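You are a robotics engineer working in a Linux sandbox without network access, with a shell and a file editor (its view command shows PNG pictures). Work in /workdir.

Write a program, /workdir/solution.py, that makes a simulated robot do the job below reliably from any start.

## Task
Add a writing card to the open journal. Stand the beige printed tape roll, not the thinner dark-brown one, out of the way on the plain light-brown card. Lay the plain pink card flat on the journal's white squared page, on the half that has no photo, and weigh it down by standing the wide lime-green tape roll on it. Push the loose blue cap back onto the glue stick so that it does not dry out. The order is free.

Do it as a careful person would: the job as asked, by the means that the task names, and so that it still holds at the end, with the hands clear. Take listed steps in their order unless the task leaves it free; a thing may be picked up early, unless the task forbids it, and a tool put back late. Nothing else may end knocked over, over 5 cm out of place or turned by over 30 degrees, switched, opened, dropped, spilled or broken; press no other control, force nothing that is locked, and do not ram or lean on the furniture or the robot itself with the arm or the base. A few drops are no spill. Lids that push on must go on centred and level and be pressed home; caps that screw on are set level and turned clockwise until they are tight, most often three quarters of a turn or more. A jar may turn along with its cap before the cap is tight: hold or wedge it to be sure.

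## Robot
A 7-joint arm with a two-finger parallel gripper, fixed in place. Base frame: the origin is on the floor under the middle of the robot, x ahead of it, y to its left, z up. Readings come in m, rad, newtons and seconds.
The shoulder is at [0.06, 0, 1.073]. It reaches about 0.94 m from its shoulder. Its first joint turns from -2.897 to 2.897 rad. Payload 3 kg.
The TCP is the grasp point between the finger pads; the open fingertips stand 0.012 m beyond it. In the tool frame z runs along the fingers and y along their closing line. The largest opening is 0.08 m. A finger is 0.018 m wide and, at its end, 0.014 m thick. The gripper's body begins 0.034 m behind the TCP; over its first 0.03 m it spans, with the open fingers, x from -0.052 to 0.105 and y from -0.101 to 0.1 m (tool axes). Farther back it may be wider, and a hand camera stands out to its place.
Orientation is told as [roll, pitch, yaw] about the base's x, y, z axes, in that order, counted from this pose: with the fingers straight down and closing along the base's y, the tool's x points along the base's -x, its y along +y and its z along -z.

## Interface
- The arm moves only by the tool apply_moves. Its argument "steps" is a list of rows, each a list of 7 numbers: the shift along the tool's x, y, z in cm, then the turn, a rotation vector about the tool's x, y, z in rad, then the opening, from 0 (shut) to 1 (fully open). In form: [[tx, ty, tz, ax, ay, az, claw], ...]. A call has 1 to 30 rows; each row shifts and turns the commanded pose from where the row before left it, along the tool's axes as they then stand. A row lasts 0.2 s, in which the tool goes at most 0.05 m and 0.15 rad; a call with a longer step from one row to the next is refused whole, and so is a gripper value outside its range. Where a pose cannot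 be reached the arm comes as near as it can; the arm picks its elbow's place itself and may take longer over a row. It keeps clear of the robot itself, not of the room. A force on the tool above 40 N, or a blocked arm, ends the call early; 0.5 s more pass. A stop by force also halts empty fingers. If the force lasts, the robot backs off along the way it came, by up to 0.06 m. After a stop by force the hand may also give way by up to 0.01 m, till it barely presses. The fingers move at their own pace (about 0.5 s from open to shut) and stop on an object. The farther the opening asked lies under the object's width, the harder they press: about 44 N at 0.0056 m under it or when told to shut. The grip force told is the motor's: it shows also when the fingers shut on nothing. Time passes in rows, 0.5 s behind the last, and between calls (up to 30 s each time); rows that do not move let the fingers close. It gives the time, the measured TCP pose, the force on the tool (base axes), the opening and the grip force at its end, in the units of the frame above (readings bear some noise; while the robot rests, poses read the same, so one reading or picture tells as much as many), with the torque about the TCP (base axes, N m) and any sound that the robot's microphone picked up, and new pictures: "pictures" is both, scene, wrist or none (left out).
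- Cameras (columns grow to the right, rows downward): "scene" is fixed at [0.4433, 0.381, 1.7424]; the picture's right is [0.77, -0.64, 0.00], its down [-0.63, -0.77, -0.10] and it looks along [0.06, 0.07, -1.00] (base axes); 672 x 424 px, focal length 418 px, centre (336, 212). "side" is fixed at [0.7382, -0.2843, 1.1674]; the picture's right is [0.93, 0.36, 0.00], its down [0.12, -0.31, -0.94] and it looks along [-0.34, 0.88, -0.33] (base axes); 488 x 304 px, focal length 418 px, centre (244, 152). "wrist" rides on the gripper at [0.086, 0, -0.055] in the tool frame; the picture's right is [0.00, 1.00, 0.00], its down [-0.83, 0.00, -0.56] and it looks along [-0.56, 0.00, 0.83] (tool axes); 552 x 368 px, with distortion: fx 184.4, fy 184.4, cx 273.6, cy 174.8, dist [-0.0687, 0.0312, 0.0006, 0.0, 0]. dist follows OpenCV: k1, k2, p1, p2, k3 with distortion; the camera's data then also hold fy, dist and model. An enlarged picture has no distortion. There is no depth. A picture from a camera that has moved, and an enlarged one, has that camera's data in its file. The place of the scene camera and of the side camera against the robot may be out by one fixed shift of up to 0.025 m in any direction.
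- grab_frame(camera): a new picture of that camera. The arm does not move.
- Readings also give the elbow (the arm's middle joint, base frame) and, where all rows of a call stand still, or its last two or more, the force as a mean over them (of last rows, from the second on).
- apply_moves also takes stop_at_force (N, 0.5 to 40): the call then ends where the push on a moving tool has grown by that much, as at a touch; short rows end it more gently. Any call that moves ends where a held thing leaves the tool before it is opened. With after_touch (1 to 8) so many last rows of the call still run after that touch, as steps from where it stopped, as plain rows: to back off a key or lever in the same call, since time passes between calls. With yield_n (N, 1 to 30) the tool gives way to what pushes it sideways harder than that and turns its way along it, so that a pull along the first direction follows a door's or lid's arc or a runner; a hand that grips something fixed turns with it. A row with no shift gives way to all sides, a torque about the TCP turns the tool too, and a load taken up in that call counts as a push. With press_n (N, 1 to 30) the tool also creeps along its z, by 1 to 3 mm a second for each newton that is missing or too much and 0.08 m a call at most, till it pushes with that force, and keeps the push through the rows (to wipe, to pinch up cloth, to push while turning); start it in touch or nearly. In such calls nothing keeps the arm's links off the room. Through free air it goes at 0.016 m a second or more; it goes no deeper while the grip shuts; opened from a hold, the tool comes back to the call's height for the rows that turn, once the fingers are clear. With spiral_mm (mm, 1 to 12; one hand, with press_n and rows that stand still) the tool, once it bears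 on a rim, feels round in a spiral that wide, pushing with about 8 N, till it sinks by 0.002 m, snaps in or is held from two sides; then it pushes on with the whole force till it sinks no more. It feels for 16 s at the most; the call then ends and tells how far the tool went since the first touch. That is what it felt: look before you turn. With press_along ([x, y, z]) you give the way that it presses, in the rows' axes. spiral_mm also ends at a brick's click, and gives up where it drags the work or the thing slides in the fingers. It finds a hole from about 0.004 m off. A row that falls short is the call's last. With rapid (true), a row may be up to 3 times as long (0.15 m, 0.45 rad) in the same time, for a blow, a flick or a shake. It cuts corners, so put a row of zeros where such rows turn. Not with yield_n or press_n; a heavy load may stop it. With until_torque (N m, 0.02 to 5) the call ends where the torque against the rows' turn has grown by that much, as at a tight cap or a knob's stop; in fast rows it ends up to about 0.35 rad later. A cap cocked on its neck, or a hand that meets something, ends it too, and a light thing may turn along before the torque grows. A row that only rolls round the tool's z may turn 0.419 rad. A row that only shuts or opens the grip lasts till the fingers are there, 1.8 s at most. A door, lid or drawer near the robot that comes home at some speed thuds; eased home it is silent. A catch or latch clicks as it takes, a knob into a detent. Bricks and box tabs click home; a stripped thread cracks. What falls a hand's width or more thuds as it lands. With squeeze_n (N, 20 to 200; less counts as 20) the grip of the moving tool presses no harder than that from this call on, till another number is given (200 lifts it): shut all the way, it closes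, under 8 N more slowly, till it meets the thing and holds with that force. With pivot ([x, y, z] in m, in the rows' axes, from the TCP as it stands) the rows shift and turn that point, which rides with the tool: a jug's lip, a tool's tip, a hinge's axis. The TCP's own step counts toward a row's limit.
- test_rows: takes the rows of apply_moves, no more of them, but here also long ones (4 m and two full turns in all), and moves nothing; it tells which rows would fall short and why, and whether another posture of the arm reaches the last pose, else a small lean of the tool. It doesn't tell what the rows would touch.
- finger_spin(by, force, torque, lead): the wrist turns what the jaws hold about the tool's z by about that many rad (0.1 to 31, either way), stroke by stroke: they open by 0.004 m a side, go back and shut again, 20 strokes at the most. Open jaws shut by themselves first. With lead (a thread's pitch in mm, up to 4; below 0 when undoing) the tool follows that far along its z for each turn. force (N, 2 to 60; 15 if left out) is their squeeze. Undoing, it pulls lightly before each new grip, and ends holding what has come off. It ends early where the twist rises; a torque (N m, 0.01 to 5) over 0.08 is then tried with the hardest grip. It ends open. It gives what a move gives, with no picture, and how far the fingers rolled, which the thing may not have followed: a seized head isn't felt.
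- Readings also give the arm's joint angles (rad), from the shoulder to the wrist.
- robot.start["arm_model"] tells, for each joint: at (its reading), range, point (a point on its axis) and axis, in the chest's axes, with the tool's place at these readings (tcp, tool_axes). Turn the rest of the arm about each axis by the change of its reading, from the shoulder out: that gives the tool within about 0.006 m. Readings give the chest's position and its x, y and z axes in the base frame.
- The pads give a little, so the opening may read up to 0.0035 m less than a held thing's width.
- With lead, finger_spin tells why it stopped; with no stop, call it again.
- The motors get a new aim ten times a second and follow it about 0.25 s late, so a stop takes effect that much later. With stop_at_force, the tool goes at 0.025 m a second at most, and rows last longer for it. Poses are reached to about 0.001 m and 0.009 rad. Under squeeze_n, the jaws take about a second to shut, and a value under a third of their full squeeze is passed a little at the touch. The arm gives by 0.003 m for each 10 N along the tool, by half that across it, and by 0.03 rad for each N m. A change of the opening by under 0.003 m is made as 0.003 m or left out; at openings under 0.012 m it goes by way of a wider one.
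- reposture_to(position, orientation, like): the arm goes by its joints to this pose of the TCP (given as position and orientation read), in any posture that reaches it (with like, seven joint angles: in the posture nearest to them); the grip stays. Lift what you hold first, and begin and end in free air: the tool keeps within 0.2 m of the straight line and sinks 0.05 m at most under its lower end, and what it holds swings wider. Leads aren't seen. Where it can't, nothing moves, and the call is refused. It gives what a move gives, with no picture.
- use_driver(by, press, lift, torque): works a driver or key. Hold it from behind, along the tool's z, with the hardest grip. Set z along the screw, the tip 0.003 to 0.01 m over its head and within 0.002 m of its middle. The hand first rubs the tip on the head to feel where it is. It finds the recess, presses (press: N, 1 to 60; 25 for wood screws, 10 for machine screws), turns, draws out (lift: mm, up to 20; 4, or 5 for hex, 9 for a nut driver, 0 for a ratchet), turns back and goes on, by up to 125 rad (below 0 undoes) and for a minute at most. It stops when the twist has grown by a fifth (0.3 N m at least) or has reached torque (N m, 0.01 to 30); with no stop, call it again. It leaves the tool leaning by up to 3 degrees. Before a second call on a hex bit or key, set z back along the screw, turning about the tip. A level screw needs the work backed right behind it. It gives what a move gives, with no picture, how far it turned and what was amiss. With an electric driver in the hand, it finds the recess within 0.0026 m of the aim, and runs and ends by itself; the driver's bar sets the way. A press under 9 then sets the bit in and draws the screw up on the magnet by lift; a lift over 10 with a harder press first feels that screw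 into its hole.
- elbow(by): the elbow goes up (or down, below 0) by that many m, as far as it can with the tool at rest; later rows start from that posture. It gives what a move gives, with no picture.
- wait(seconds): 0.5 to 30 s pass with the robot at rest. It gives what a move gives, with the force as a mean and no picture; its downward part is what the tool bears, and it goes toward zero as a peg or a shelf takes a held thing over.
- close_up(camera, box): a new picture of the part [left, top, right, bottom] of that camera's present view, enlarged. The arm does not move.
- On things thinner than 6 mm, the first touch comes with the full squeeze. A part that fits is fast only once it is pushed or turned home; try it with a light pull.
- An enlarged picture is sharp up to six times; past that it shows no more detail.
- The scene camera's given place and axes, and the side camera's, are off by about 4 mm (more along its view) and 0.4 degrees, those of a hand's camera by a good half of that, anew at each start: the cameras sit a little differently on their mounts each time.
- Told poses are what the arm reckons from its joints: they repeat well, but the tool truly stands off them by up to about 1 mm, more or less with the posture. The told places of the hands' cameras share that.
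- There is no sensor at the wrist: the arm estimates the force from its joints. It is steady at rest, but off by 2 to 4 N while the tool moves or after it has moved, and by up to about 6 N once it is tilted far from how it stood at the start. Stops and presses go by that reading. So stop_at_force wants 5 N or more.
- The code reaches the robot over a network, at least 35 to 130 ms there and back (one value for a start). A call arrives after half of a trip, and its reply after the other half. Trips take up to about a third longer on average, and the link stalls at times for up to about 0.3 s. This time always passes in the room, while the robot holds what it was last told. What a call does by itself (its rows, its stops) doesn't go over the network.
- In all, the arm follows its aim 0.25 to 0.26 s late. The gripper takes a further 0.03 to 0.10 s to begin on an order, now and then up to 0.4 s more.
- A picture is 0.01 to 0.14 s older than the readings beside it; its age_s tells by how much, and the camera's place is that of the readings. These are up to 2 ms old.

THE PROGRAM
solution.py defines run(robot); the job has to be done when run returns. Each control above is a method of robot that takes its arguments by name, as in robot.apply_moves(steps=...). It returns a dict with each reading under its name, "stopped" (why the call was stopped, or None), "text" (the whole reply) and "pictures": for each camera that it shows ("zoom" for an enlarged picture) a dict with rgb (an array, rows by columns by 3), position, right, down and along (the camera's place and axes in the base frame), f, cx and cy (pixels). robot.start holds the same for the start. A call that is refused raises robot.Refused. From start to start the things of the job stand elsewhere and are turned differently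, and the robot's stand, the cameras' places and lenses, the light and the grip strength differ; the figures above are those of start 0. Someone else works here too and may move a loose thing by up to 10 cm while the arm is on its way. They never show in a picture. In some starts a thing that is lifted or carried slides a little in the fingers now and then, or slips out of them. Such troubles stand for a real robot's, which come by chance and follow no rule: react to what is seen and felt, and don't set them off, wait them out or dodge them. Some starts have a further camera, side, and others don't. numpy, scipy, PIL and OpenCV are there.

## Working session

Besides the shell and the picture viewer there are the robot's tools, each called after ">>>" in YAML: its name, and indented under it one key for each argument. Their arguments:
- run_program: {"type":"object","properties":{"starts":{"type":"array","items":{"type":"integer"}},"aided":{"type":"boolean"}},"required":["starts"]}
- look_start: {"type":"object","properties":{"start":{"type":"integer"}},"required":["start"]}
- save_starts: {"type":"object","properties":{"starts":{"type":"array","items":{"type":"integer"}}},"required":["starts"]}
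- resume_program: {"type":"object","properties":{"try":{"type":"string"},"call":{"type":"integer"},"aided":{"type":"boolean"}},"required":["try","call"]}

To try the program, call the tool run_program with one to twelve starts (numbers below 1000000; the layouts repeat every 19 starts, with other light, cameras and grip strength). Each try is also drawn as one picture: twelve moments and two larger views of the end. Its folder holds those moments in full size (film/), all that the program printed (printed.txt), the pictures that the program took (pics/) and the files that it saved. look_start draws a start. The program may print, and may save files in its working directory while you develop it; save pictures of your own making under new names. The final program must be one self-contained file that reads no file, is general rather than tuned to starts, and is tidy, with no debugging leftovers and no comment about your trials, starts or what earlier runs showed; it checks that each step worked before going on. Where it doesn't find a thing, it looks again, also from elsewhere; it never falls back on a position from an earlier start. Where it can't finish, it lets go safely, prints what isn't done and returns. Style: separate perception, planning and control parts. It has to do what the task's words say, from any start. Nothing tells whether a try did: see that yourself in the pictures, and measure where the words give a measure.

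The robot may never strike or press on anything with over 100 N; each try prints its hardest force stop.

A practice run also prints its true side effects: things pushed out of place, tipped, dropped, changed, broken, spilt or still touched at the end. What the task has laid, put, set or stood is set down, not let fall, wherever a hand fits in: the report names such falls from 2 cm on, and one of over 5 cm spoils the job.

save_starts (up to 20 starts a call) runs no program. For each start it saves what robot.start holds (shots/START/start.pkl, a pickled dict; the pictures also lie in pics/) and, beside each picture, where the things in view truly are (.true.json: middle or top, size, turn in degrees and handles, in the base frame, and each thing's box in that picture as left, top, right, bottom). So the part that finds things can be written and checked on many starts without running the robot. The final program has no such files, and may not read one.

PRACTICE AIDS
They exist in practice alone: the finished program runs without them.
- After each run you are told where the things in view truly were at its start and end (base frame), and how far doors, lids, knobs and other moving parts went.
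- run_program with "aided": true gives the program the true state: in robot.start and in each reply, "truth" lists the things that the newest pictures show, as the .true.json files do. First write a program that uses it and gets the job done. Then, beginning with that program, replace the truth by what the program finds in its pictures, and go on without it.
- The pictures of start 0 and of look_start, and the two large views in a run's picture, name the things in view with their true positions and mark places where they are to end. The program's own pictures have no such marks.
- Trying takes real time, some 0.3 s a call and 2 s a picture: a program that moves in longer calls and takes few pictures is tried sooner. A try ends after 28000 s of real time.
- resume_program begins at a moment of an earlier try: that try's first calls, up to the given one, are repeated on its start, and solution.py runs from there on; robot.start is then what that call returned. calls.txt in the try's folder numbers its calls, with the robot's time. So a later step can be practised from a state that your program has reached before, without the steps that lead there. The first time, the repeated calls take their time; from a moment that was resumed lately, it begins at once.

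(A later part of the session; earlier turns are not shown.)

View /workdir/runs/063_start1026/film.png

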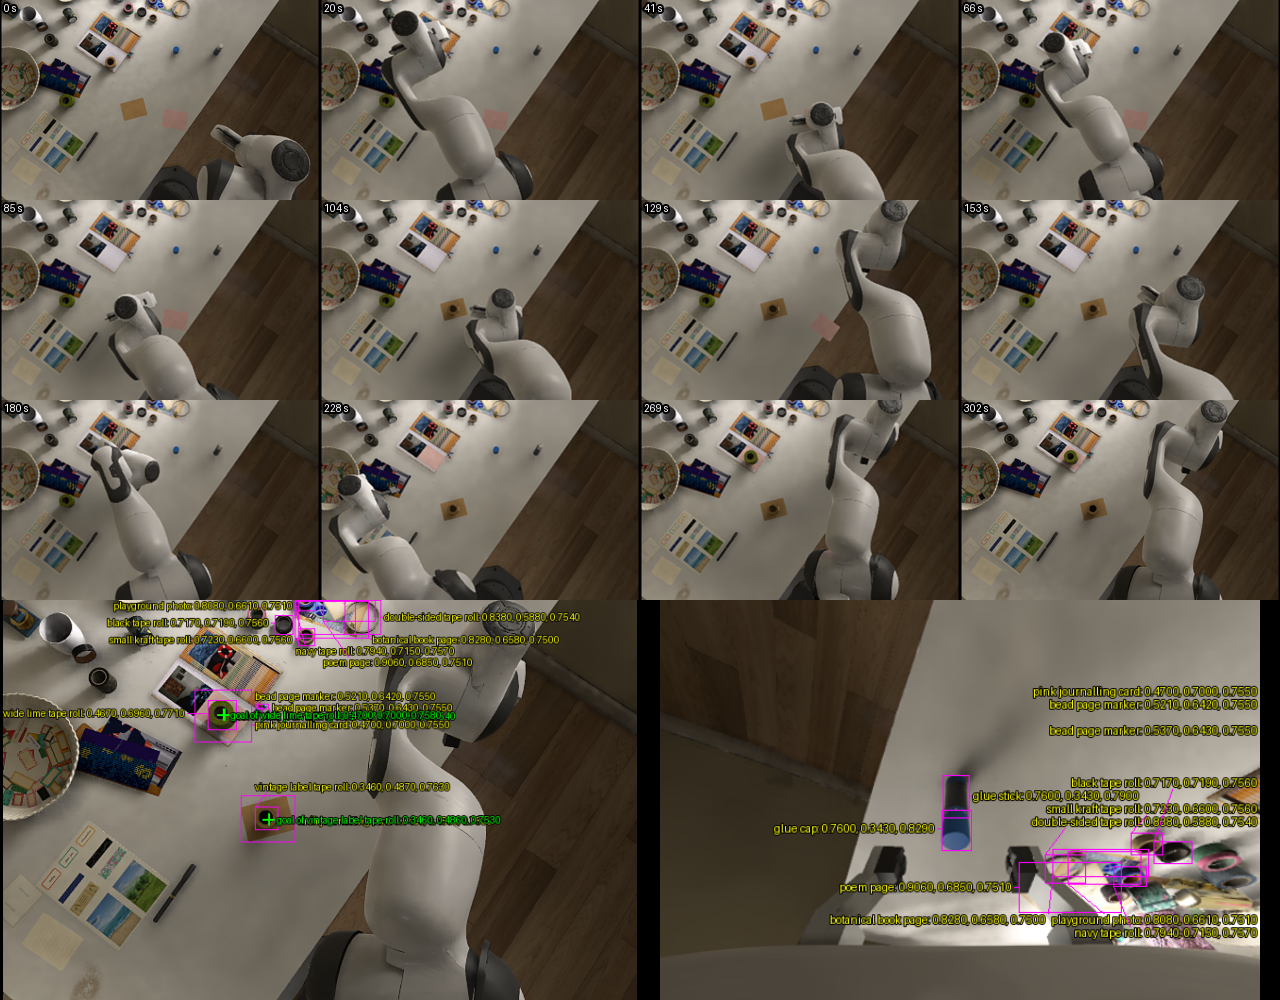

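```bash
cd /workdir; ls runs/063_start1026/film runs/063_start1026/pics | head -150; sed -n 150,230p runs/063_start1026/calls.txt | tr '\n' ';'
```

```text
runs/063_start1026/film:
00_0s.png
01_20s.png
02_41s.png
03_66s.png
04_85s.png
05_104s.png
06_129s.png
07_153s.png
08_180s.png
09_228s.png
10_269s.png
11_302s.png

runs/063_start1026/pics:
000_scene.json
000_scene.png
000_side.json
000_side.png
000_wrist.json
000_wrist.png
002_zoom.json
002_zoom.png
005_zoom.json
005_zoom.png
007_zoom.json
007_zoom.png
010_zoom.json
010_zoom.png
012_zoom.json
012_zoom.png
015_zoom.json
015_zoom.png
017_zoom.json
017_zoom.png
019_zoom.json
019_zoom.png
022_zoom.json
022_zoom.png
024_zoom.json
024_zoom.png
026_zoom.json
026_zoom.png
029_zoom.json
029_zoom.png
040_zoom.json
040_zoom.png
042_zoom.json
042_zoom.png
044_zoom.json
044_zoom.png
048_zoom.json
048_zoom.png
050_zoom.json
050_zoom.png
056_zoom.json
056_zoom.png
069_zoom.json
069_zoom.png
070_zoom.json
070_zoom.png
073_zoom.json
073_zoom.png
075_wrist.json
075_wrist.png
078_wrist.json
078_wrist.png
080_zoom.json
080_zoom.png
081_wrist.json
081_wrist.png
084_zoom.json
084_zoom.png
092_zoom.json
092_zoom.png
099_zoom.json
099_zoom.png
101_zoom.json
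101_zoom.png
104_zoom.json
104_zoom.png
106_wrist.json
106_wrist.png
108_zoom.json
108_zoom.png
109_wrist.json
109_wrist.png
113_zoom.json
113_zoom.png
121_zoom.json
121_zoom.png
125_zoom.json
125_zoom.png
132_zoom.json
132_zoom.png
136_wrist.json
136_wrist.png
146_zoom.json
146_zoom.png
149_zoom.json
149_zoom.png
150_zoom.json
150_zoom.png
152_zoom.json
152_zoom.png
154_zoom.json
154_zoom.png
156_zoom.json
156_zoom.png
160_zoom.json
160_zoom.png
164_zoom.json
164_zoom.png
165_wrist.json
165_wrist.png
167_zoom.json
167_zoom.png
169_zoom.json
169_zoom.png
172_zoom.json
172_zoom.png
175_zoom.json
175_zoom.png
177_zoom.json
177_zoom.png
183_wrist.json
183_wrist.png
193_zoom.json
193_zoom.png
194_zoom.json
194_zoom.png
196_zoom.json
196_zoom.png
199_zoom.json
199_zoom.png
202_zoom.json
202_zoom.png
204_zoom.json
204_zoom.png
211_zoom.json
211_zoom.png
212_zoom.json
212_zoom.png
221_zoom.json
221_zoom.png
224_zoom.json
224_zoom.png
226_zoom.json
226_zoom.png
227_zoom.json
150 227.9 s apply_moves;151 229.0 s apply_moves;152 232.6 s apply_moves;153 232.7 s grab_frame;154 233.6 s apply_moves;155 234.8 s apply_moves;156 241.4 s apply_moves;157 245.4 s apply_moves;158 246.7 s apply_moves;159 247.9 s apply_moves;160 248.9 s apply_moves;161 250.0 s apply_moves;162 250.1 s close_up;163 250.4 s close_up;164 253.7 s apply_moves;165 253.8 s close_up;166 255.7 s apply_moves;167 255.9 s close_up;168 257.3 s apply_moves;169 258.7 s apply_moves;170 258.8 s close_up;171 261.8 s apply_moves;172 261.9 s close_up;173 262.8 s apply_moves;174 264.4 s apply_moves;175 266.4 s apply_moves;176 268.4 s apply_moves;177 269.2 s apply_moves;178 269.4 s close_up;179 269.6 s close_up;180 274.9 s apply_moves;181 276.8 s apply_moves;182 279.0 s apply_moves;183 281.2 s apply_moves;184 283.4 s apply_moves;185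 285.3 s apply_moves;186 286.5 s apply_moves;187 286.6 s close_up;188 288.2 s apply_moves;189 289.4 s apply_moves;190 289.6 s close_up;191 293.1 s apply_moves;192 293.2 s close_up;193 293.4 s close_up;194 295.5 s apply_moves;195 295.6 s close_up;196 295.8 s close_up;197 296.8 s apply_moves;198 296.9 s close_up;199 297.2 s close_up;200 300.5 s apply_moves;201 300.6 s close_up;202 301.5 s apply_moves;
```

```bash
cd /workdir; wc -l src/*; cat src/50_job.py
```

```text
  123 src/00_head.py
  469 src/10_percept.py
  393 src/20_plan.py
  154 src/30_control.py
  203 src/40_observer.py
  500 src/50_job.py
 1842 total
# ---------------------------------------------------------------- the job

Goal = namedtuple("Goal", "words is_done do needs")
Hold = namedtuple("Hold", "height opening squeeze")     # the TCP over the thing's foot; the opening to take it with
HOLDS = {"beige roll": Hold(0.019, 0.08, 30), "lime roll": Hold(0.025, 0.08, 30),
         "cap": Hold(0.02, 0.055, 40), "glue stick": Hold(0.055, 0.055, 25),
         "capped stick": Hold(STICK_SHOULDER + 0.02, 0.055, 40)}
PARTS = {"capped stick": ("glue stick", "cap")}
HELD_CAP = Cylinder(0.008, 0.02)        # as much of it as surely hides the stick from the hand's camera
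CARRY_HEIGHT = 0.03                     # of a carried thing over the desk, where nothing is in its way
ATTEMPTS = 5


class Job:
    def __init__(self, robot):
        self.arm = Arm(robot)
        self.eye = Observer(self.arm)
        self.model = self.arm.model
        self.put_back = None            # sets down what is in the hand
        self.grip_error = 0.0           # by how much it is held higher than planned
        self.lime_home = None           # where it stood before it was lifted
        self.stick_home = None          # where it stood before it had to make room
        self.cap_handled = False        # since then it may have fallen on its head, or onto the stick
        self.cap_fast = False
        self.lost_at = {}               # where things should have been when the hand came down on them
        self.bad_grips = {name: [] for name in HOLDS}
        self.bad_grabs = []

    def run(self):
        beige = Goal("stand the beige tape roll on the light-brown card",
                     lambda: self.stands_on_card("beige roll", "brown card"),
                     lambda: self.stand_on_card("beige roll", "brown card"), None)
        card = Goal("lay the pink card on the free half of the page", self.card_is_laid, self.lay_card, None)
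        lime = Goal("stand the lime tape roll on the pink card",
                    lambda: self.stands_on_card("lime roll", "pink card"),
                    lambda: self.stand_on_card("lime roll", "pink card"), card)
        cap = Goal("push the cap onto the glue stick", self.stick_is_capped, self.cap_stick, None)
        stick = Goal("put the glue stick back in its place", self.stick_is_home,
                     lambda: self.shift_stick(self.stick_home), None)
        self.prepare()
        undone = self.work([beige, card, lime, cap, stick])
        for words in undone:
            print("Not done:", words)
        if not undone:
            print("All done.")

    def work(self, goals):
        """Go through the goals, then again through those that do not hold; returns, in words, what is left."""
        undone = goals
        for _ in range(3):
            failed = []
            try:
                for goal in undone:
                    if goal.needs in failed or not self.attempt(lambda: self.achieve(goal)):
                        failed.append(goal)
            except Clinging:
                return [goal.words for goal in failed] + ["leave the glue stick in its place, with the hand clear"]
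            undone = [goal for goal in goals if not self.attempt(goal.is_done, 2)]
            if not undone:
                break
        self.attempt(self.stand_clear, 2)
        return [goal.words for goal in undone]

    def attempt(self, action, attempts=ATTEMPTS):
        """What the action returns; after a setback the hand is freed and the action is tried again."""
        for _ in range(attempts):
            try:
                return action()
            except SETBACKS as setback:
                print("Setback:", setback)
                self.recover()
        return None

    @staticmethod
    def achieve(goal):
        if not goal.is_done():
            goal.do()
            if not goal.is_done():
                raise Setback(f"the try to {goal.words} did not work out")
        return True

    def recover(self):
        """Set down what the hand holds, in its place or else right below, and lift the hand clear."""
        for step in (self.put_back, self.lower_load):
            if step and self.arm.holding:
                self.try_once(step)
        self.try_once(lambda: self.arm.open(max(self.arm.opening, min(self.arm.width + 0.01, MAX_OPENING), 0.04)))
        self.try_once(self.stand_clear)
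        self.try_once(self.straighten)

    @staticmethod
    def try_once(action):
        try:
            action()
        except SETBACKS as setback:
            print("Setback:", setback)

    def lower_load(self):
        self.arm.ease(Pose(at_height(self.arm.pose.position, self.eye.desk + FINGERTIP), self.arm.pose.axes))

    def stand_clear(self):
        pose = self.arm.pose
        rise = self.eye.desk + HEADROOM + 0.03 + depth_below(pose.axes, hand_boxes(MAX_OPENING)) - pose.position[2]
        if rise > 0:
            self.arm.shift(rise * UP, step=0.02)

    def straighten(self):
        """If the arm has wound itself up, lift the hand well clear and bring the arm into a plain posture."""
        joints, pose = self.arm.reading["joint angles"], self.arm.pose
        if abs(joints[2]) + abs(joints[4]) > 1.0:
            self.try_once(lambda: self.arm.go(Pose(at_height(pose.position, self.eye.desk + 0.25), pose.axes)))
            plain = self.model.from_polar([0.55, self.model.azimuth(pose.position), self.eye.desk + 0.28, 0, 0, 0])
            self.arm.reposture(plain, self.model.plain_posture(plain))

    def obstacles(self, *without):
        return obstacle_points(self.eye.places, without)

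    def mind_stick(self, *places):
        """The glue stick is easily knocked over: before low work near it, see that it still stands where it did."""
        stick = self.eye.places.get(self.stick_name())
        if stick and any(gap(stick.position, place.position) < 0.3 for place in places):
            self.try_once(lambda: self.eye.locate(self.stick_name()))

    def stick_name(self):
        return "capped stick" if self.cap_fast else "glue stick"

    # -- getting ready

    def prepare(self):
        self.attempt(lambda: self.eye.calibrate_camera("pink card"))
        for name in ("brown card", "page", "beige roll", "lime roll", "cap", "glue stick"):
            self.attempt(lambda: self.eye.locate(name), 1)
        self.attempt(self.feel_desk)

    def feel_desk(self):
        card = self.eye.locate("pink card")
        descent = plan_descent(self.model, card.position + FINGERTIP * UP, 0.0, 0.03, self.obstacles("pink card"))
        if descent is None:
            raise Setback("the hand has no room to touch the desk")
        self.arm.opening = 0.03
        self.eye.hover(raised(descent[1], 0.05))
        self.touch(descent[1], 0.012)
        self.eye.correct_height(self.arm.pose.position[2] - FINGERTIP)
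        self.stand_clear()

    def touch(self, pose, doubt):
        """Bring the fingertips lightly down on a surface, whose height is known within a doubt."""
        self.arm.approach(raised(pose, doubt))
        if not self.arm.ease(raised(pose, -doubt)):
            raise Setback("the fingers met no ground")

    # -- standing things

    def plan_move(self, name, target, *around_target):
        """Poses to take a cylinder and to stand it on a point."""
        hold, source = HOLDS[name], self.eye.places[name].position
        ignored = (name, "page", "pink card", "brown card", *PARTS.get(name, ()))
        return plan_transfer(self.model, source + hold.height * UP, target + hold.height * UP, hold.opening,
                             self.obstacles(*ignored), self.obstacles(*ignored, *around_target), self.bad_grips[name])

    def take(self, name, pose):
        """Grip a cylinder, looking at it from above and again from between the fingers.

        If these close looks lost it before and yet it had not moved, they only count where they find it."""
        hold, cylinder, known = HOLDS[name], CYLINDERS[name], self.eye.places[name]
        misled = name in self.lost_at and gap(self.lost_at.pop(name), known.position) < 0.003
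        self.arm.opening = hold.opening
        self.eye.hover(raised(pose, cylinder.height + 0.015))
        try:
            for _ in range(2):
                seen = self.eye.glance(name)
                if seen and seen.lying == known.lying and gap(seen.position, pose.position) < 0.006:
                    pose = Pose(at_height(seen.position, pose.position[2]), pose.axes)
                elif not misled:
                    self.lost_at[name] = known.position
                    raise Setback(f"the {name} has moved")
                self.arm.approach(pose)
            self.arm.shut(hold.squeeze)
            if abs(self.arm.width - 2 * cylinder.radius) > 0.004:
                self.arm.open(hold.opening)
                raise Setback(f"the fingers missed the {name}")
        except Setback:
            self.bad_grips[name].append(pose.axes)
            raise
        self.grip_error = self.arm.pose.position[2] - pose.position[2]
        self.put_back = lambda: self.set_down(name, pose)

    def carry(self, name, pose):
        """Bring the held cylinder over a pose, as low as is free."""
        hold, cylinder = HOLDS[name], CYLINDERS[name]
        reach = cylinder.radius + 0.01
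        boxes = hand_boxes(2 * cylinder.radius) + [((-reach, -reach, -0.01), (reach, reach, hold.height))]
        lowest = max(self.eye.desk + CARRY_HEIGHT + hold.height, pose.position[2] + 0.02)
        poses = plan_carry(self.model, self.arm.pose, pose, boxes, self.obstacles(name), lowest)
        self.arm.go(poses[0], step=0.015)
        self.arm.go(*poses[1:])
        if self.arm.width < 2 * cylinder.radius - 0.008:
            self.arm.holding = False
            raise Setback(f"the {name} slipped out of the fingers")

    def set_down(self, name, pose):
        if gap(self.arm.pose.position, pose.position) > 0.015:
            self.carry(name, pose)
        self.arm.go(Pose(at_height(pose.position, self.arm.pose.position[2]), pose.axes))
        if self.arm.pose.position[2] < pose.position[2] + 0.018 or not self.arm.feel(raised(pose, 0.018)):
            self.arm.ease(raised(pose, self.grip_error - 0.0005))
        self.arm.open(HOLDS[name].opening)
        self.eye.places[name] = Sighting(pose.position - HOLDS[name].height * UP, 0.0, 0.0)
        self.arm.shift(0.04 * UP, step=0.015)

    def stand_on_card(self, name, card_name):
        card = self.eye.locate(card_name)
        self.mind_stick(card, self.eye.places[name])
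        roll = self.eye.locate(name)
        if name == "lime roll" and self.lime_home is None:
            self.lime_home = roll.position
        take, put = self.plan_move(name, card.position)
        self.take(name, take)
        self.carry(name, put)
        seen = self.eye.glance(card_name, held=CYLINDERS[name])
        if seen is None or gap(seen.position, card.position) > 0.012:
            raise Setback(f"the {card_name} has moved")
        self.set_down(name, Pose(seen.position + HOLDS[name].height * UP, put.axes))

    def stands_on_card(self, name, card_name):
        roll = self.eye.locate(name)
        card = self.eye.places.get(card_name)
        if card is None or gap(card.position, roll.position) > 0.03:
            return False
        card = self.eye.glance(card_name) or self.eye.locate(card_name)
        offset = np.abs((roll.position - card.position) @ turn(card.yaw * UP))[:2]
        return bool(np.all(offset + CYLINDERS[name].radius < [CARD_LENGTH / 2, CARD_WIDTH / 2]))

    # -- the pink card

    def card_is_laid(self):
        card = self.eye.locate("pink card")
        page = self.eye.places.get("page")
        if page and gap(card.position, page.position) < 0.05:
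            page = self.eye.glance("page") or page
        return page is not None and lies_at(card, card_place(page), 0.01)

    def lay_card(self):
        page = self.eye.locate("page")
        beige, lime = (self.eye.places.get(name) for name in ("beige roll", "lime roll"))
        if beige and gap(beige.position, page.position) < 0.09:
            raise Setback("the beige roll is still on the page")
        if self.lime_home is not None and lime and gap(lime.position, page.position) < 0.09:
            self.eye.locate("lime roll")
            take, put = self.plan_move("lime roll", self.lime_home)
            self.take("lime roll", take)
            self.set_down("lime roll", put)
        if gap(self.eye.places["pink card"].position, page.position) > 0.05:
            self.put_card_down(*self.pinch_card(self.bring_card_to_edge()))
        goal = card_place(self.eye.places["page"])
        self.slide_card([goal], lambda card: lies_at(card, goal, 0.008) or gap(card.position, goal.position) > 0.06,
                        "page")

    def slide_card(self, goals, outcome, *under):
        """Slide the card towards one of the goals, stroke by stroke, till outcome(card) has something to return."""
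        edge = self.eye.edge
        card = self.eye.locate("pink card")
        for _ in range(15):
            result = outcome(card)
            if result:
                return result
            obstacles = self.obstacles("pink card", *under)
            clutter = (lambda points: np.zeros(1)) if under else self.eye.clutter_map()
            strokes = plan_slide(self.model, card, goals, edge, obstacles, clutter) \
                or plan_slide(self.model, card, roomy_goals(card, edge, obstacles), edge, obstacles, clutter)
            if strokes is None:
                raise Setback("there is no free way to slide the pink card")
            self.stroke_card(strokes[0], 0.002 if under else 0.003)
            card = self.eye.glance("pink card") or self.eye.locate("pink card")
        raise Setback("the pink card does not follow the fingers")

    def stroke_card(self, stroke, depth):
        first, last = stroke_poses(stroke)
        self.arm.opening = stroke.grip.opening
        self.eye.hover(raised(first, 0.035))
        seen = self.eye.glance("pink card")
        if seen and gap(seen.position, stroke.start) < 0.005:
            self.touch(first, 0.006)
            self.arm.rub(last, depth)
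            done = np.clip(gap(self.arm.pose.position, first.position) / gap(last.position, first.position), 0, 1)
            place = stroke.start + done * (stroke.end - stroke.start)
            self.eye.places["pink card"] = Sighting(place[:3], place[3], 0.0)
        self.stand_clear()

    def bring_card_to_edge(self):
        """Slide the card till one end overhangs the desk where the hand can get at it."""
        card = self.eye.places["pink card"]
        nearest = min(edge_goals(self.model, self.eye.edge, self.bad_grabs), default=card,
                      key=lambda goal: gap(goal.position, card.position))
        self.mind_stick(card, nearest)
        self.eye.measure_edge(nearest.position)
        edge = self.eye.edge

        def grab(seen):
            return overhangs(seen, edge) and plan_grab(self.model, edge, seen.position, self.bad_grabs)

        return self.slide_card(edge_goals(self.model, edge, self.bad_grabs), grab)

    def pinch_card(self, grab):
        """Take the overhanging card by its faces and lift it; returns the hand's side and the card's free length."""
        arm, edge = self.arm, self.eye.edge
        card = self.eye.places["pink card"]
        yaw = bearing(edge.inward) + wrap(card.yaw - bearing(edge.inward), math.pi)
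        forward, axes = heading(yaw), pitched(yaw, 0, grab.side)
        length = ((card.position - edge.point) @ edge.inward + 0.009 + FINGERTIP) + CARD_LENGTH / 2
        pinch = Pose(card.position + (CARD_LENGTH / 2 - length) * forward + 0.0005 * UP, axes)
        before = Pose(pinch.position - 0.05 * forward, axes)
        arm.opening = 0.04
        self.eye.hover(Pose(before.position + 0.22 * UP, leaning(self.model.azimuth(before.position))))
        try:
            arm.reposture(raised(before, 0.22), grab.joints)
            arm.go(raised(before, 0.07))
            seen = self.eye.glance("pink card")
            if seen and gap(seen.position, card.position) < 0.005:
                arm.go(before, step=0.02)
                arm.approach(pinch)
                arm.shut(40)
        except Setback:
            self.bad_grabs.append(card.position)
            arm.go(Pose(at_height(before.position, arm.pose.position[2]), arm.pose.axes), step=0.01)
            raise
        if not arm.holding:
            raise Setback("the pink card has moved")
        self.put_back = lambda: self.put_card_down(grab.side, length)
        arm.go(raised(pinch, 0.02), step=0.007)
        arm.go(Pose(pinch.position + 0.045 * UP + 0.02 * forward, pitched(yaw, 0.25, grab.side)),
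               Pose(pinch.position + 0.095 * UP + 0.03 * forward, pitched(yaw, LAY_PITCH, grab.side)), step=0.015)
        if self.eye.glance("pink card", card.position):
            arm.holding = False
            raise Setback("the fingers missed the pink card")
        return grab.side, length

    def put_card_down(self, side, length):
        arm, page = self.arm, self.eye.places["page"]
        boxes = hand_boxes(0) + [((-CARD_WIDTH / 2, 0, 0), (CARD_WIDTH / 2, 0, length))]
        for _ in range(3):
            place = card_place(page)
            poses = plan_lay(place, side, length)
            route = plan_carry(self.model, arm.pose, poses[0], boxes, self.obstacles("pink card"),
                               poses[0].position[2] + CARRY_HEIGHT)
            arm.go(route[0], step=0.015)
            arm.go(*route[1:])
            page = self.eye.glance("page", radius=0.11) or page
            if lies_at(card_place(page), place, 0.008):
                break
        if not arm.feel(raised(poses[0], 0.008)):
            arm.ease(poses[0])
        arm.open(MAX_OPENING, 6)
        arm.go(*poses[1:], step=0.003, turn_step=0.04)
        self.eye.places["pink card"] = place
        arm.shift(0.04 * UP, step=0.015)

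    # -- the glue stick

    def stick_is_capped(self):
        return self.cap_fast and bool(self.eye.locate("capped stick"))

    def cap_stick(self):
        arm, eye = self.arm, self.eye
        stick = eye.places.get("glue stick")
        eye.places.pop("capped stick", None)
        try:
            self.seat_cap(self.fetch_cap(eye.locate("glue stick")))
        except NotFound:
            if not (self.cap_handled and stick and eye.inspect("capped stick", stick.position)):
                raise
            self.reseat_cap()
        self.cap_fast = True
        eye.places["capped stick"] = eye.places.pop("glue stick")
        eye.places.pop("cap", None)
        self.let_go_of_stick()
        arm.shift(0.04 * UP, step=0.01)

    def fetch_cap(self, stick):
        """Take the cap and bring it over the stick; returns the pose in which it is to go home."""
        try:
            if self.eye.locate("cap").lying or self.cap_handled:
                self.right_cap()
            take, put = self.plan_move("cap", stick.position + STICK_SHOULDER * UP, "glue stick")
        except NoRoom:
            if gap(self.eye.places["cap"].position, stick.position) < 0.15:
                self.move_stick_aside()
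            raise
        self.take("cap", take)
        self.cap_handled = True
        self.carry("cap", raised(put, 0.015))
        return put

    def seat_cap(self, pose):
        """Lower the held cap over the stick's tip and press it on, till it snaps in or stands a light pull."""
        arm, snaps = self.arm, self.arm.snaps
        for offset in (0.0, 0.0015, -0.0015, 0.003, -0.003):
            home = self.centre_cap(raised(pose, 0.028), offset)
            arm.feel(raised(home, -0.003), step=0.0015)
            if arm.pose.position[2] < home.position[2] + 0.007:
                arm.press_home(snaps)
                if arm.snaps > snaps or self.stick_follows():
                    return
            arm.shift(0.015 * UP, step=0.005)
        raise Setback("the cap does not go home on the stick")

    def reseat_cap(self):
        """The cap has slipped onto the stick: grip it there and see that it is fast."""
        stick = self.eye.places["glue stick"] = self.eye.places["capped stick"]
        pose, _ = self.plan_move("capped stick", stick.position)
        self.take("capped stick", pose)
        if not self.stick_follows():
            self.seat_cap(pose)

    def stick_follows(self):
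        """Whether the stick comes along when the cap on it is lifted a little; both are lowered again."""
        arm, eye, pose = self.arm, self.eye, self.arm.pose
        before = eye.glance("glue stick", held=HELD_CAP) or eye.places["glue stick"]
        arm.shift(0.008 * UP, step=0.004)
        after = eye.glance("glue stick", held=HELD_CAP)
        eye.places["glue stick"] = before
        arm.ease(pose)
        return after is None or gap(after.position, before.position) > 0.003

    def let_go_of_stick(self):
        """If the capped stick clings to a finger, jiggle it loose between the fingers, where it cannot fall over."""
        for _ in range(20):
            if not self.stick_clings():
                return
            print("The glue stick clings to a finger.")
            self.arm.open(2 * CYLINDERS["cap"].radius + 0.004)
            self.arm.jiggle()
        raise Clinging

    def stick_clings(self):
        """Open the fingers, and wider if in doubt: whether the cap keeps going along with one of them."""
        arm = self.arm
        for opening in (HOLDS["cap"].opening, 0.072):
            arm.open(opening)
            if not cap_at_finger(self.eye.wrist_view(arm.pose.position, 0.06), arm.pose, opening):
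                return False
        return True

    def move_stick_aside(self):
        """Make room for the hand at the cap."""
        stick = self.eye.locate("glue stick")
        if self.stick_home is None:
            self.stick_home = stick.position
        self.shift_stick(spot_aside(self.model, stick, self.eye.places["cap"], self.eye.edge,
                                    self.obstacles("glue stick"), self.eye.clutter_map()))

    def shift_stick(self, spot):
        """Move the stick straight to a spot; it is barely lifted, so that it cannot fall far."""
        name = self.stick_name()
        take, put = self.plan_move(name, spot)
        put = Pose(put.position, take.axes)
        self.take(name, take)
        self.put_back = None
        self.arm.go(raised(self.arm.pose, 0.003), raised(put, 0.003), step=0.006)
        self.set_down(name, put)

    def stick_is_home(self):
        return self.stick_home is None or gap(self.eye.locate(self.stick_name()).position, self.stick_home) < 0.02

    def right_cap(self):
        """If the cap, which the hand is looking at, has fallen over, stand it on its open end again."""
        for _ in range(6):
            clutter, mouth = self.eye.clutter_map(), self.eye.cap_mouth()
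            if mouth[2] < -0.5:
                return
            take, put = plan_righting(self.model, self.eye.places["cap"], mouth, HOLDS["cap"], self.eye.edge,
                                      self.obstacles("cap", "pink card", "brown card"), clutter)
            self.cap_handled = True
            self.take("cap", take)
            self.carry("cap", put)
            self.set_down("cap", put)
            self.straighten()
            self.eye.locate("cap")
        raise Setback("the cap does not come to stand")

    def centre_cap(self, pose, offset):
        """Bring the held cap over the stick, but for an offset along the camera's view; returns its pose at home."""
        arm, eye = self.arm, self.eye
        arm.go(pose, step=0.01)
        level = turn(bearing(pose.axes[:, 1]) * UP - math.pi / 2 * UP)
        for _ in range(6):
            cap, share = fit_held_cap(eye.wrist_view(arm.pose.position - 0.008 * UP, 0.03),
                                      Pose(arm.pose.position - (HOLDS["cap"].height + self.grip_error) * UP, level))
            stick = eye.glance("glue stick", held=HELD_CAP)
            if stick is None or share < 0.3:
                raise Setback("the cap and the glue stick are not to be seen together")
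            miss = stick.position + STICK_SHOULDER * UP + offset * level[:, 0] - cap
            if math.hypot(*miss[:2]) < 0.0012:
                return Pose(arm.pose.position + miss, pose.axes)
            arm.go(Pose(arm.pose.position + miss * [1, 1, 0], pose.axes), step=0.005)
        raise Setback("the cap does not come to rest over the glue stick")


def run(robot):
    Job(robot).run()
```

```bash
cd /workdir; cat src/00_head.py src/20_plan.py
```

```text
"""Add a writing card to the open journal and cap the glue stick.

Parts: geometry, perception (pictures -> places of things), planning (places ->
poses and routes), control (poses -> robot calls) and the job itself.
Lengths are in metres and angles in radians, in the robot's base frame.
"""
import math
from collections import namedtuple

import cv2
import numpy as np
from scipy.optimize import least_squares
from scipy.spatial.transform import Rotation

Cylinder = namedtuple("Cylinder", "radius height")

DESK_HEIGHT = 0.75                      # nominal; the hand measures it by touch
CARD_LENGTH, CARD_WIDTH = 0.102, 0.076
PAGE_HEIGHT = 0.004                     # of the squared page over the desk
PHOTO_LENGTH, PHOTO_WIDTH = 0.100, 0.074
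PHOTO_OFFSET, PHOTO_TURN = 0.103, -0.028    # the photo against the middle of the free half
BORE_RADIUS = 0.015                     # of the tape rolls
CAP_RIMS = (0.0125, 0.0119)             # the radii of the cap's chamfered rims, below and above
STICK_SHOULDER = 0.065                  # the cap's rim rests here when it is home
STICK_BANDS = (0.013, 0.060)            # the dark label lies between these heights
CYLINDERS = {"beige roll": Cylinder(0.023, 0.025), "lime roll": Cylinder(0.0275, 0.032),
             "cap": Cylinder(0.0131, 0.028), "glue stick": Cylinder(0.0131, 0.081),
             "capped stick": Cylinder(0.0131, 0.093)}
JOURNAL = np.array([(-0.06, -0.165), (0.165, 0.055)])   # its corners, from the middle of the free half

FINGERTIP = 0.0125                      # beyond the TCP
MAX_OPENING = 0.08
UP = np.array([0.0, 0.0, 1.0])


class Setback(Exception):
    """A step did not go as planned; it may be tried again."""


class NotFound(Setback):
    """A thing is nowhere to be seen."""


class NoRoom(Setback):
    """The hand cannot get at a thing."""


class Clinging(Exception):
    """The glue stick stays on a finger, so the hand must not move on."""


SETBACKS = (Setback, LookupError, ValueError)       # also a thing that was never seen, or a fit that fails


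# ---------------------------------------------------------------- geometry

Pose = namedtuple("Pose", "position axes")
FINGERS_DOWN = np.diag([-1.0, 1.0, -1.0])


def turn(vector):
    return Rotation.from_rotvec(np.asarray(vector, float)).as_matrix()


def turn_between(axes_from, axes_to):
    """The rotation vector, in the first axes, that leads to the second."""
    return Rotation.from_matrix(axes_from.T @ axes_to).as_rotvec()


def heading(angle):
    return np.array([math.cos(angle), math.sin(angle), 0.0])


def bearing(vector):
    return math.atan2(vector[1], vector[0])


def wrap(angle, period=2 * math.pi):
    return (angle + period / 2) % period - period / 2


def gap(a, b):
    """Level distance between two points."""
    return math.hypot(a[0] - b[0], a[1] - b[1])


def at_height(point, z):
    return np.array([point[0], point[1], z])


def ramp(value, zero, one):
    return np.clip((value - zero) / (one - zero), 0.0, 1.0)


def grid(xs, ys, zs=(0.0,)):
    return np.stack(np.meshgrid(xs, ys, zs, indexing="ij"), -1).reshape(-1, 3)


def arcs(radii, heights, first=-180, last=165, count=24):
    """Points on level circles round the z axis, between two angles given in degrees."""
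    r, z, a = grid(radii, heights, np.radians(np.linspace(first, last, count))).T
    return np.stack([r * np.cos(a), r * np.sin(a), z], -1)


def rim(length, width, count=7):
    """Points round a level rectangle and their outward normals."""
    s = np.linspace(-0.42, 0.42, count)
    ends, sides = grid([-length / 2, length / 2], s * width), grid(s * length, [-width / 2, width / 2])
    return np.vstack([ends, sides]), np.vstack([np.sign(ends) * [1, 0, 0], np.sign(sides) * [0, 1, 0]])


def ball(centre, radius):
    return centre + radius * np.vstack([np.eye(3), -np.eye(3)])


def placed(points, position, yaw):
    """Local points, turned about z and shifted; position and yaw may be arrays of many places."""
    cos, sin = np.cos(yaw)[..., None], np.sin(yaw)[..., None]
    x, y, z = points.T
    turned = np.stack([cos * x - sin * y, sin * x + cos * y, z + 0 * cos], -1)
    return turned + np.asarray(position)[..., None, :]


# ---------------------------------------------------------------- planning

Grip = namedtuple("Grip", "turn tilt opening turn_rate")    # fingertips on a card; turn_rate in rad per m slid
Stroke = namedtuple("Stroke", "start end grip")             # the card's places, as x, y, z, yaw
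Grab = namedtuple("Grab", "side joints")                    # side 1: the tool's y points up; -1: down

TWISTS = np.arange(-1.75, 3.2, 0.25)    # of the hand against the arm's plane: what the last joint allows
CARD_GRIPS = [Grip(quarters * math.pi / 2, tilt, *((0.06, 12.0) if quarters % 2 else (0.04, 6.0)))
              for quarters in range(4) for tilt in (-0.33, -0.17, 0.17, 0.33)]
STROKE_LENGTH = 0.07                    # at most
STROKE_LAG = 0.0035                     # the fingertips slip this far before the card follows them
CARD_OVERHANG = 0.035
TIP_TILTS = (0.38, -0.76)               # as far as the hand can lean over the desk, camera down and camera up
LAY_PITCH = math.radians(43)
LAY_SHORT = 0.005                       # the card's far edge lands short, and creeps on as the near one comes down
LET_DOWN = ((50, 0.011, 0.014), (56, 0.006, 0.008), (61, 0.002, 0.005),     # the lower fingertip's pitch in degrees,
            (64, -0.002, 0.004), (64, -0.014, 0.004))                       # reach under the card, and height


def first_of(options):
    """The first of these options that is something, or None."""
    return next(filter(None, options), None)


def leaning(yaw, tilt=0.0):
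    """Tool axes with the fingers down, tipped towards the yaw's direction; they close level."""
    return turn(yaw * UP) @ turn([0, -tilt, 0]) @ FINGERS_DOWN


def pitched(yaw, pitch, side):
    """Tool axes that point along a yaw and down by a pitch, with one finger above the other."""
    return leaning(yaw, math.pi / 2 - pitch) @ turn([0, 0, side * math.pi / 2])


def raised(pose, height):
    return Pose(pose.position + height * UP, pose.axes)


class ArmModel:
    """The arm's kinematics, from the joint axes that the robot reports."""

    def __init__(self, start):
        model, chest = start["arm_model"], np.asarray(start["chest position"], float)
        self.joints, self.limits = np.array(model["at"]), np.array(model["range"])
        self.points, self.directions = model["point"] + chest, np.array(model["axis"])
        self.tool = Pose(model["tcp"] + chest, Rotation.from_matrix(np.transpose(model["tool_axes"])).as_matrix())
        self.shoulder = self.points[1]

    def forward(self, joints):
        """The tool's pose, and each joint's point and direction."""
        spin, shift, points, directions = np.eye(3), np.zeros(3), [], []
        for step, point, direction in zip(turn(self.directions * (joints - self.joints)[:, None]),
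                                          self.points, self.directions):
            points.append(spin @ point + shift)
            directions.append(spin @ direction)
            spin, shift = spin @ step, shift + spin @ (point - step @ point)
        return Pose(spin @ self.tool.position + shift, spin @ self.tool.axes), np.array(points), np.array(directions)

    def solve(self, pose, seed):
        """Joint angles near a seed that reach the pose, well within their ranges and with a bent elbow; or None."""
        low, high = self.limits.T + [[0.12], [-0.12]]
        low[3] = 1.0
        joints = np.clip(seed, low, high)
        for _ in range(25):
            tool, points, directions = self.forward(joints)
            error = np.r_[pose.position - tool.position, 0.3 * tool.axes @ turn_between(tool.axes, pose.axes)]
            if np.linalg.norm(error) < 5e-4:
                return joints
            jacobian = np.vstack([np.cross(directions, tool.position - points).T, 0.3 * directions.T])
            step = jacobian.T @ np.linalg.solve(jacobian @ jacobian.T + 1e-4 * np.eye(6), error)
            joints = np.clip(joints + step * min(1, 0.4 / np.abs(step).max()), low, high)
        return None

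    def azimuth(self, point):
        return bearing(point - self.shoulder)

    def to_polar(self, pose):
        """Radius, azimuth and height about the shoulder's axis; the hand's twist and swing against the arm's plane."""
        azimuth = self.azimuth(pose.position)
        axes = turn(-azimuth * UP) @ pose.axes
        swing = np.cross(-UP, axes[:, 2])
        swing *= math.acos(np.clip(-axes[2, 2], -1, 1)) / max(np.linalg.norm(swing), 1e-9)
        twist = wrap(bearing(-(turn(-swing) @ axes)[:, 0]) - TWISTS.mean()) + TWISTS.mean()
        return np.array([gap(pose.position, self.shoulder), azimuth, pose.position[2], twist, *swing[:2]])

    def from_polar(self, polar):
        radius, azimuth, height, twist, *swing = polar
        return Pose(at_height(self.shoulder + radius * heading(azimuth), height),
                    turn(azimuth * UP) @ turn([*swing, 0]) @ leaning(twist))

    def plain_posture(self, pose):
        """Joint angles that reach the pose with the elbow up and the wrist as straight as may be; or None."""
        _, azimuth, _, twist, *_ = self.to_polar(pose)
        return self.solve(pose, [azimuth, 0.5, 0, 1.6, 0, 1.0, -twist])

    def reaches(self, pose):
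        return self.plain_posture(pose) is not None

    def arc(self, start, end):
        """Poses from one to another that swing round the robot and twist the hand the way it can go."""
        first, last = self.to_polar(start), self.to_polar(end)
        change = last - first
        distance = np.linalg.norm(change[:3] * [1, max(first[0], last[0]), 1])
        angle = abs(change[1]) + abs(change[3]) + np.linalg.norm(change[4:])
        count = math.ceil(max(distance / 0.035, angle / 0.125, 1))
        return [self.from_polar(first + change * (i + 1) / count) for i in range(count)]

    def viewpoint(self, target, distance, twist=0.0):
        """A pose whose fingers point at the target from above, leaning as little as the reach allows."""
        for tilt in (0.0, 0.15, 0.3, 0.45, 0.6):
            axes = leaning(self.azimuth(target), tilt) @ turn([0, 0, -twist])
            pose = Pose(target + distance * (UP - math.tan(tilt) * heading(self.azimuth(target))), axes)
            if self.reaches(pose):
                return pose
        return None


def hand_boxes(opening):
    """The hand's body, camera, fingers and wrist as boxes (low corner, high corner) in the tool's axes."""
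    inner = opening / 2
    return [((-0.052, -0.101, -0.25), (0.052, 0.101, -0.034)), ((0, -0.04, -0.12), (0.105, 0.04, -0.034)),
            ((-0.011, -inner - 0.016, -0.01), (0.011, inner + 0.016, FINGERTIP)),
            ((-0.013, -inner - 0.032, -0.034), (0.013, inner + 0.032, -0.01)),
            ((-0.14, -0.14, -0.3), (0.14, 0.14, -0.145))]


def clearance(poses, boxes, points):
    """The least distance from boxes, which ride along these poses, to any of the points."""
    positions, axes = (np.array(column) for column in zip(*poses))
    local = (points - positions[:, None]) @ axes
    return min(np.linalg.norm(local - np.clip(local, low, high), axis=-1).min(initial=1.0) for low, high in boxes)


def depth_below(axes, boxes):
    """How far the boxes hang below the TCP."""
    return max(-np.minimum(np.multiply(low, axes[2]), np.multiply(high, axes[2])).sum() for low, high in boxes)


def obstacle_points(places, without=()):
    """Points on the outsides of the known things."""
    points = [np.empty((0, 3))]
    for name, sighting in places.items():
        if name in without:
            continue
        if name in CYLINDERS:
            radius, height = CYLINDERS[name]
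            local = arcs([radius], np.linspace(0, height, round(height / 0.02) + 1), count=12, last=150)
        elif name == "page":
            local = rim(*np.ptp(JOURNAL, axis=0), 12)[0] + [*JOURNAL.mean(0), 0]
        else:
            local = np.vstack([rim(CARD_LENGTH, CARD_WIDTH)[0],
                               grid([-CARD_LENGTH / 2, CARD_LENGTH / 2], [-CARD_WIDTH / 2, CARD_WIDTH / 2])])
        points.append(placed(local, sighting.position, sighting.yaw))
    return np.vstack(points)


def plan_descent(model, point, tilt, opening, obstacles, shunned=()):
    """The cost and pose of the best way to bring the TCP down on a point with this tilt, or None."""
    options = []
    for twist in TWISTS:
        pose = Pose(point, leaning(model.azimuth(point) + twist, tilt))
        room = min(clearance([raised(pose, h) for h in (0, 0.02, 0.04)], hand_boxes(opening), obstacles),
                   point[2] - depth_below(pose.axes, hand_boxes(opening)[:2]) - DESK_HEIGHT - 0.005)
        dislike = sum(math.exp(-(np.linalg.norm(turn_between(pose.axes, axes)) / 0.7) ** 2) for axes in shunned)
        if room > 0.004:
            options.append((abs(tilt) + 0.1 * abs(twist) + 25 * max(0, 0.03 - room) + dislike, pose))
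    options.sort(key=lambda option: option[0])
    return next((option for option in options if model.reaches(option[1])), None)


def plan_transfer(model, source, target, opening, source_obstacles, target_obstacles, shunned=()):
    """Poses to take and to set down a standing thing; both lean alike, so that it stays upright."""
    best = (math.inf, None, None)
    for tilt in sorted(np.arange(-5, 6) / 10, key=abs):
        if 2 * abs(tilt) >= best[0]:
            break
        put = plan_descent(model, target, tilt, opening, target_obstacles)
        take = put and plan_descent(model, source, tilt, opening, source_obstacles, shunned)
        if take and take[0] + put[0] < best[0]:
            best = (take[0] + put[0], take[1], put[1])
    if best[1] is None:
        raise NoRoom("the hand has no room, or no reach, to take it and set it down")
    return best[1:]


def peek_poses(model, cap, obstacles):
    """Free poses from which the hand's camera looks at an end of a lying cap."""
    poses = [Pose(cap.position + 0.07 * UP, leaning(cap.yaw + flip, tilt))
             for tilt in (0.0, 0.2, -0.2) for flip in (0, math.pi)]
    return [pose for pose in poses
            if clearance([pose], hand_boxes(MAX_OPENING), obstacles) > 0.01 and model.reaches(pose)]


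def plan_righting(model, cap, mouth, hold, edge, obstacles, clutter):
    """Poses to take a fallen cap, whose open end points along mouth, and to set it down nearer to standing.

    To tip it, the hand has to lean far. Where it cannot, the cap is first laid at a roomier
    spot, with its open end away from the robot."""
    body = grid(np.linspace(-0.05, 0.1, 11), np.linspace(-0.1, 0.1, 11), [-0.034, -0.07, -0.1])

    def free(pose, margin):
        points = pose.position + body @ pose.axes.T
        low = points[points[:, 2] < cap.position[2] + 0.04]
        return clearance([pose], hand_boxes(hold.opening), obstacles) > margin and model.reaches(pose) \
            and not (len(low) and clutter(low[None] * [1, 1, 0] + cap.position[2] * UP).mean() > 0.1)

    def tipping(point, yaw, margin):
        take = Pose(point, leaning(yaw, TIP_TILTS[0]))
        puts = [Pose(at_height(point, standing), leaning(model.azimuth(point) + twist, TIP_TILTS[1]))
                for twist in (2.5, 2, 3, 1.5, -1.5, 0)]
        return free(take, margin) and first_of((take, put) for put in puts if free(put, margin))

    def shifting(spot):
        pairs = [(Pose(grip, leaning(yaw + flip, tilt)), Pose(spot, leaning(model.azimuth(spot) + flip, tilt)))
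                 for tilt in (0.0, 0.15, -0.15, 0.3, -0.3) for yaw in yaws for flip in (0, math.pi)]
        return (spot - edge.point) @ edge.inward > 0.08 and gap(spot, model.shoulder) < 0.72 \
            and tipping(spot, model.azimuth(spot), 0.035) \
            and first_of(pair for pair in pairs if all(free(pose, 0.005) for pose in pair))

    grip, standing = cap.position + (hold.height - 0.003 * cap.lying) * UP, cap.position[2] + hold.height
    yaws = [bearing(mouth)] if cap.lying else model.azimuth(grip) + np.array([0, 0.75, -0.75, 1.5])
    spots = grip + arcs([0.0, 0.07, 0.14, 0.21], [0], last=150, count=12)[11:]
    poses = first_of(tipping(grip, yaw, 0.015) for yaw in yaws) or first_of(map(shifting, spots))
    if poses is None:
        raise NoRoom("the hand has no room, or no reach, to stand the fallen cap up")
    return poses


def spot_aside(model, stick, cap, edge, obstacles, clutter):
    """A spot for the stick, as far as may be from the cap, to which it can go straight over the bare desk."""
    spots = stick.position + arcs([0.045, 0.12], [0])
    paths = np.linspace(stick.position, spots, 7, axis=1)[:, 2:]
    room = np.linalg.norm((paths[:, :, None] - obstacles)[..., :2], axis=-1).min((1, 2))
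    free = (room > 0.02) & ((spots - edge.point) @ edge.inward > 0.04) \
        & [0.35 < gap(spot, model.shoulder) < 0.8 for spot in spots]
    if not free.any():
        raise Setback("there is no free spot for the glue stick")
    return spots[(np.linalg.norm(spots - cap.position, axis=1) * free * (1.1 - clutter(paths).mean(1))).argmax()]


def plan_carry(model, start, end, boxes, obstacles, lowest):
    """The lowest arc, with the TCP at least at a given height, on which the boxes clear the obstacles."""
    for height in lowest + np.arange(0, 0.2, 0.02):
        first, last = (Pose(at_height(pose.position, height), pose.axes) for pose in (start, end))
        poses = [first, *model.arc(first, last)]
        if clearance(poses, boxes, obstacles) > 0.018:
            break
    return poses


def overhangs(card, edge):
    """Whether one end of the card stands out squarely over the desk's edge, far enough to be pinched."""
    return abs(CARD_LENGTH / 2 - (card.position - edge.point) @ edge.inward - CARD_OVERHANG) < 0.005 \
        and abs(wrap(card.yaw - bearing(edge.inward), math.pi)) < 0.12


def card_place(page):
    """Where the card belongs on the free half of a page: just clear of the photo."""
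    return page._replace(position=page.position - 0.001 * heading(page.yaw) + PAGE_HEIGHT * UP)


def lies_at(card, place, slack):
    return gap(card.position, place.position) < slack and abs(wrap(card.yaw - place.yaw, math.pi)) < 15 * slack


def plan_grab(model, edge, near, shunned):
    """How the hand, held level, can pinch a card that overhangs the edge near this point; or None."""
    point = near - ((near - edge.point) @ edge.inward) * edge.inward
    along = (point - model.shoulder) @ np.cross(edge.inward, UP)
    if not 0.33 <= abs(along) <= 0.62 or any(gap(point, other) < 0.04 for other in shunned):
        return None
    side, yaw = int(np.sign(along)), bearing(edge.inward)
    axes = pitched(yaw, 0, side)
    joints = [model.azimuth(point) - 0.4 * side, 0.9, 0, 2.2, 1.6 * side, 1.7, -1.5 if side > 0 else -1.64]
    for back, height in ((0.02, 0), (0.07, 0), (0.07, 0.22)):
        joints = model.solve(Pose(point - back * edge.inward + height * UP, axes), joints)
        if joints is None:
            return None
    return Grab(side, joints)


def edge_goals(model, edge, shunned):
    """Places for the card over the edge, well within the stretches where the hand can pinch it."""
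    points = [edge.point + along * np.cross(edge.inward, UP) for along in np.arange(-0.9, 0.9, 0.02)]
    good = [plan_grab(model, edge, point, shunned) for point in points]
    return [Sighting(points[i] + (CARD_LENGTH / 2 - CARD_OVERHANG) * edge.inward, bearing(edge.inward), 1)
            for i in range(1, len(points) - 1) if all(good[i - 1:i + 2])]


def roomy_goals(card, edge, obstacles):
    """Places a little way from the card, at which the hand can twist freely."""
    tall = obstacles[obstacles[:, 2] > card.position[2] + 0.04]
    return [card._replace(position=point) for point in card.position + arcs([0.06, 0.12], [0], count=12, last=150)
            if (point - edge.point) @ edge.inward > 0.05 and all(gap(point, other) > 0.14 for other in tall)]


def card_routes(card, goals):
    """Ways of one or two straight legs from a card to one of the goals, as arrays of places (x, y, z, yaw)."""
    start = np.r_[card.position, card.yaw]
    for goal in goals:
        change = wrap(goal.yaw - card.yaw, math.pi)
        end = np.r_[goal.position, card.yaw + change]
        yield np.array([start, end])
        for corner in (*(card.position + arcs([0.035, 0.07, 0.14], [0], last=135, count=8)),
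                       *(goal.position + arcs([0.07], [0], last=135, count=8))):
            first, second = gap(card.position, corner), gap(corner, goal.position)
            for share in (first / (first + second), 0.0, 1.0):
                yield np.array([start, np.r_[corner, card.yaw + share * change], end])


def route_length(route):
    return np.linalg.norm(np.diff(route[:, :2], axis=0), axis=1).sum()


def subdivide(route, step):
    legs = [np.linspace(a, b, max(math.ceil(gap(a, b) / step - 1e-6), 1) + 1)[1:] for a, b in zip(route, route[1:])]
    return np.vstack([route[0], *legs])


def turn_rate(start, end):
    return max(abs(end[3] - start[3]) - 0.05, 0) / max(gap(start, end) - 2 * STROKE_LAG, 1e-3)


def fingers_on(place, grip):
    return Pose(place[:3] + FINGERTIP * UP, leaning(place[3] + grip.turn, grip.tilt))


def stroke_poses(stroke):
    """The hand's first and last pose; they allow for the card's lagging behind the fingertips."""
    change = stroke.end - stroke.start
    lead = np.r_[STROKE_LAG * heading(bearing(change)), 0]
    return fingers_on(stroke.start - lead, stroke.grip), \
        fingers_on(stroke.end + [0, 0, 0, np.clip(change[3] / 3, -0.05, 0.05)], stroke.grip)


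def plan_stroke(model, start, end, obstacles):
    """The cost and the best way to slide the card straight between two places, under two fingertips."""
    places, options = np.linspace(start, end, 4), []
    azimuths = np.array([model.azimuth(place[:3]) for place in places])
    for grip in CARD_GRIPS:
        twists = np.unwrap(wrap(places[:, 3] + grip.turn - azimuths - TWISTS.mean())) + TWISTS.mean()
        if turn_rate(start, end) <= grip.turn_rate and TWISTS[0] < twists.min() and twists.max() < TWISTS[-1]:
            room = clearance([fingers_on(place, grip) for place in places], hand_boxes(grip.opening)[:2], obstacles)
            if room > 0.006:
                cost = 5 * max(0, 0.03 - room) + 0.002 * np.abs(twists).max() + 0.1 / grip.turn_rate \
                    + 0.01 * grip.tilt + max(0, abs(grip.tilt) - 0.2)
                options.append((cost, Stroke(start, end, grip)))
    return next(((cost, stroke) for cost, stroke in sorted(options, key=lambda option: option[0])
                 if all(model.reaches(fingers_on(place, stroke.grip)) for place in (start, end))), (math.inf, None))


def plan_slide(model, card, goals, edge, obstacles, clutter):
    """The best strokes that slide the card to one of the goals; or None.

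    The card keeps off the obstacles, and as far as it can off what clutter(points) rates as not bare."""
    outline = rim(CARD_LENGTH, CARD_WIDTH)[0]
    card_box = [((-CARD_LENGTH / 2, -CARD_WIDTH / 2, -0.01), (CARD_LENGTH / 2, CARD_WIDTH / 2, 0.01))]
    wanted = min(0.012, clearance([Pose(card.position, turn(card.yaw * UP))], card_box, obstacles) - 0.001)
    best = (math.inf, None)
    for route in sorted(card_routes(card, goals), key=route_length):
        if route_length(route) >= best[0]:
            break
        inside, rate = (route[:, :3] - edge.point) @ edge.inward, max(map(turn_rate, route, route[1:]))
        if rate > max(grip.turn_rate for grip in CARD_GRIPS) or np.any(inside[1:-1] < 0.035):
            continue
        places = subdivide(route, 0.015)
        room = clearance([Pose(*frame) for frame in zip(places[:, :3], turn(places[:, 3:] * UP))], card_box, obstacles)
        cost = route_length(route) * (1 + 6 * clutter(placed(outline, places[:, :3], places[:, 3])).mean()) \
            + 0.003 * rate + 30 * max(0, wanted - room)
        strokes, places = [], subdivide(route, STROKE_LENGTH)
        for start, end in zip(places, places[1:]):
            if cost < best[0]:
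                effort, stroke = plan_stroke(model, start, end, obstacles)
                cost += effort
                strokes.append(stroke)
        if cost < best[0]:
            best = (cost, strokes)
    return best[1]


def plan_lay(place, side, length):
    """Poses that lay down a card which stands out of the fingers by a length.

    At the first, its far edge is on the ground; there the fingers open wide. Along the others, the
    lower finger lets the near edge down and draws out from under it."""
    middle, yaw, forward = place.position, place.yaw, heading(place.yaw)
    axes = pitched(yaw, LAY_PITCH, side)
    poses = [Pose(middle + (CARD_LENGTH / 2 - LAY_SHORT) * forward + 0.001 * UP - length * axes[:, 2], axes)]
    for degrees, ahead, height in LET_DOWN:
        axes = pitched(yaw, math.radians(degrees), side)
        tip = middle + (ahead - CARD_LENGTH / 2) * forward + height * UP
        poses.append(Pose(tip - FINGERTIP * axes[:, 2] + side * MAX_OPENING / 2 * axes[:, 1], axes))
    return poses
```

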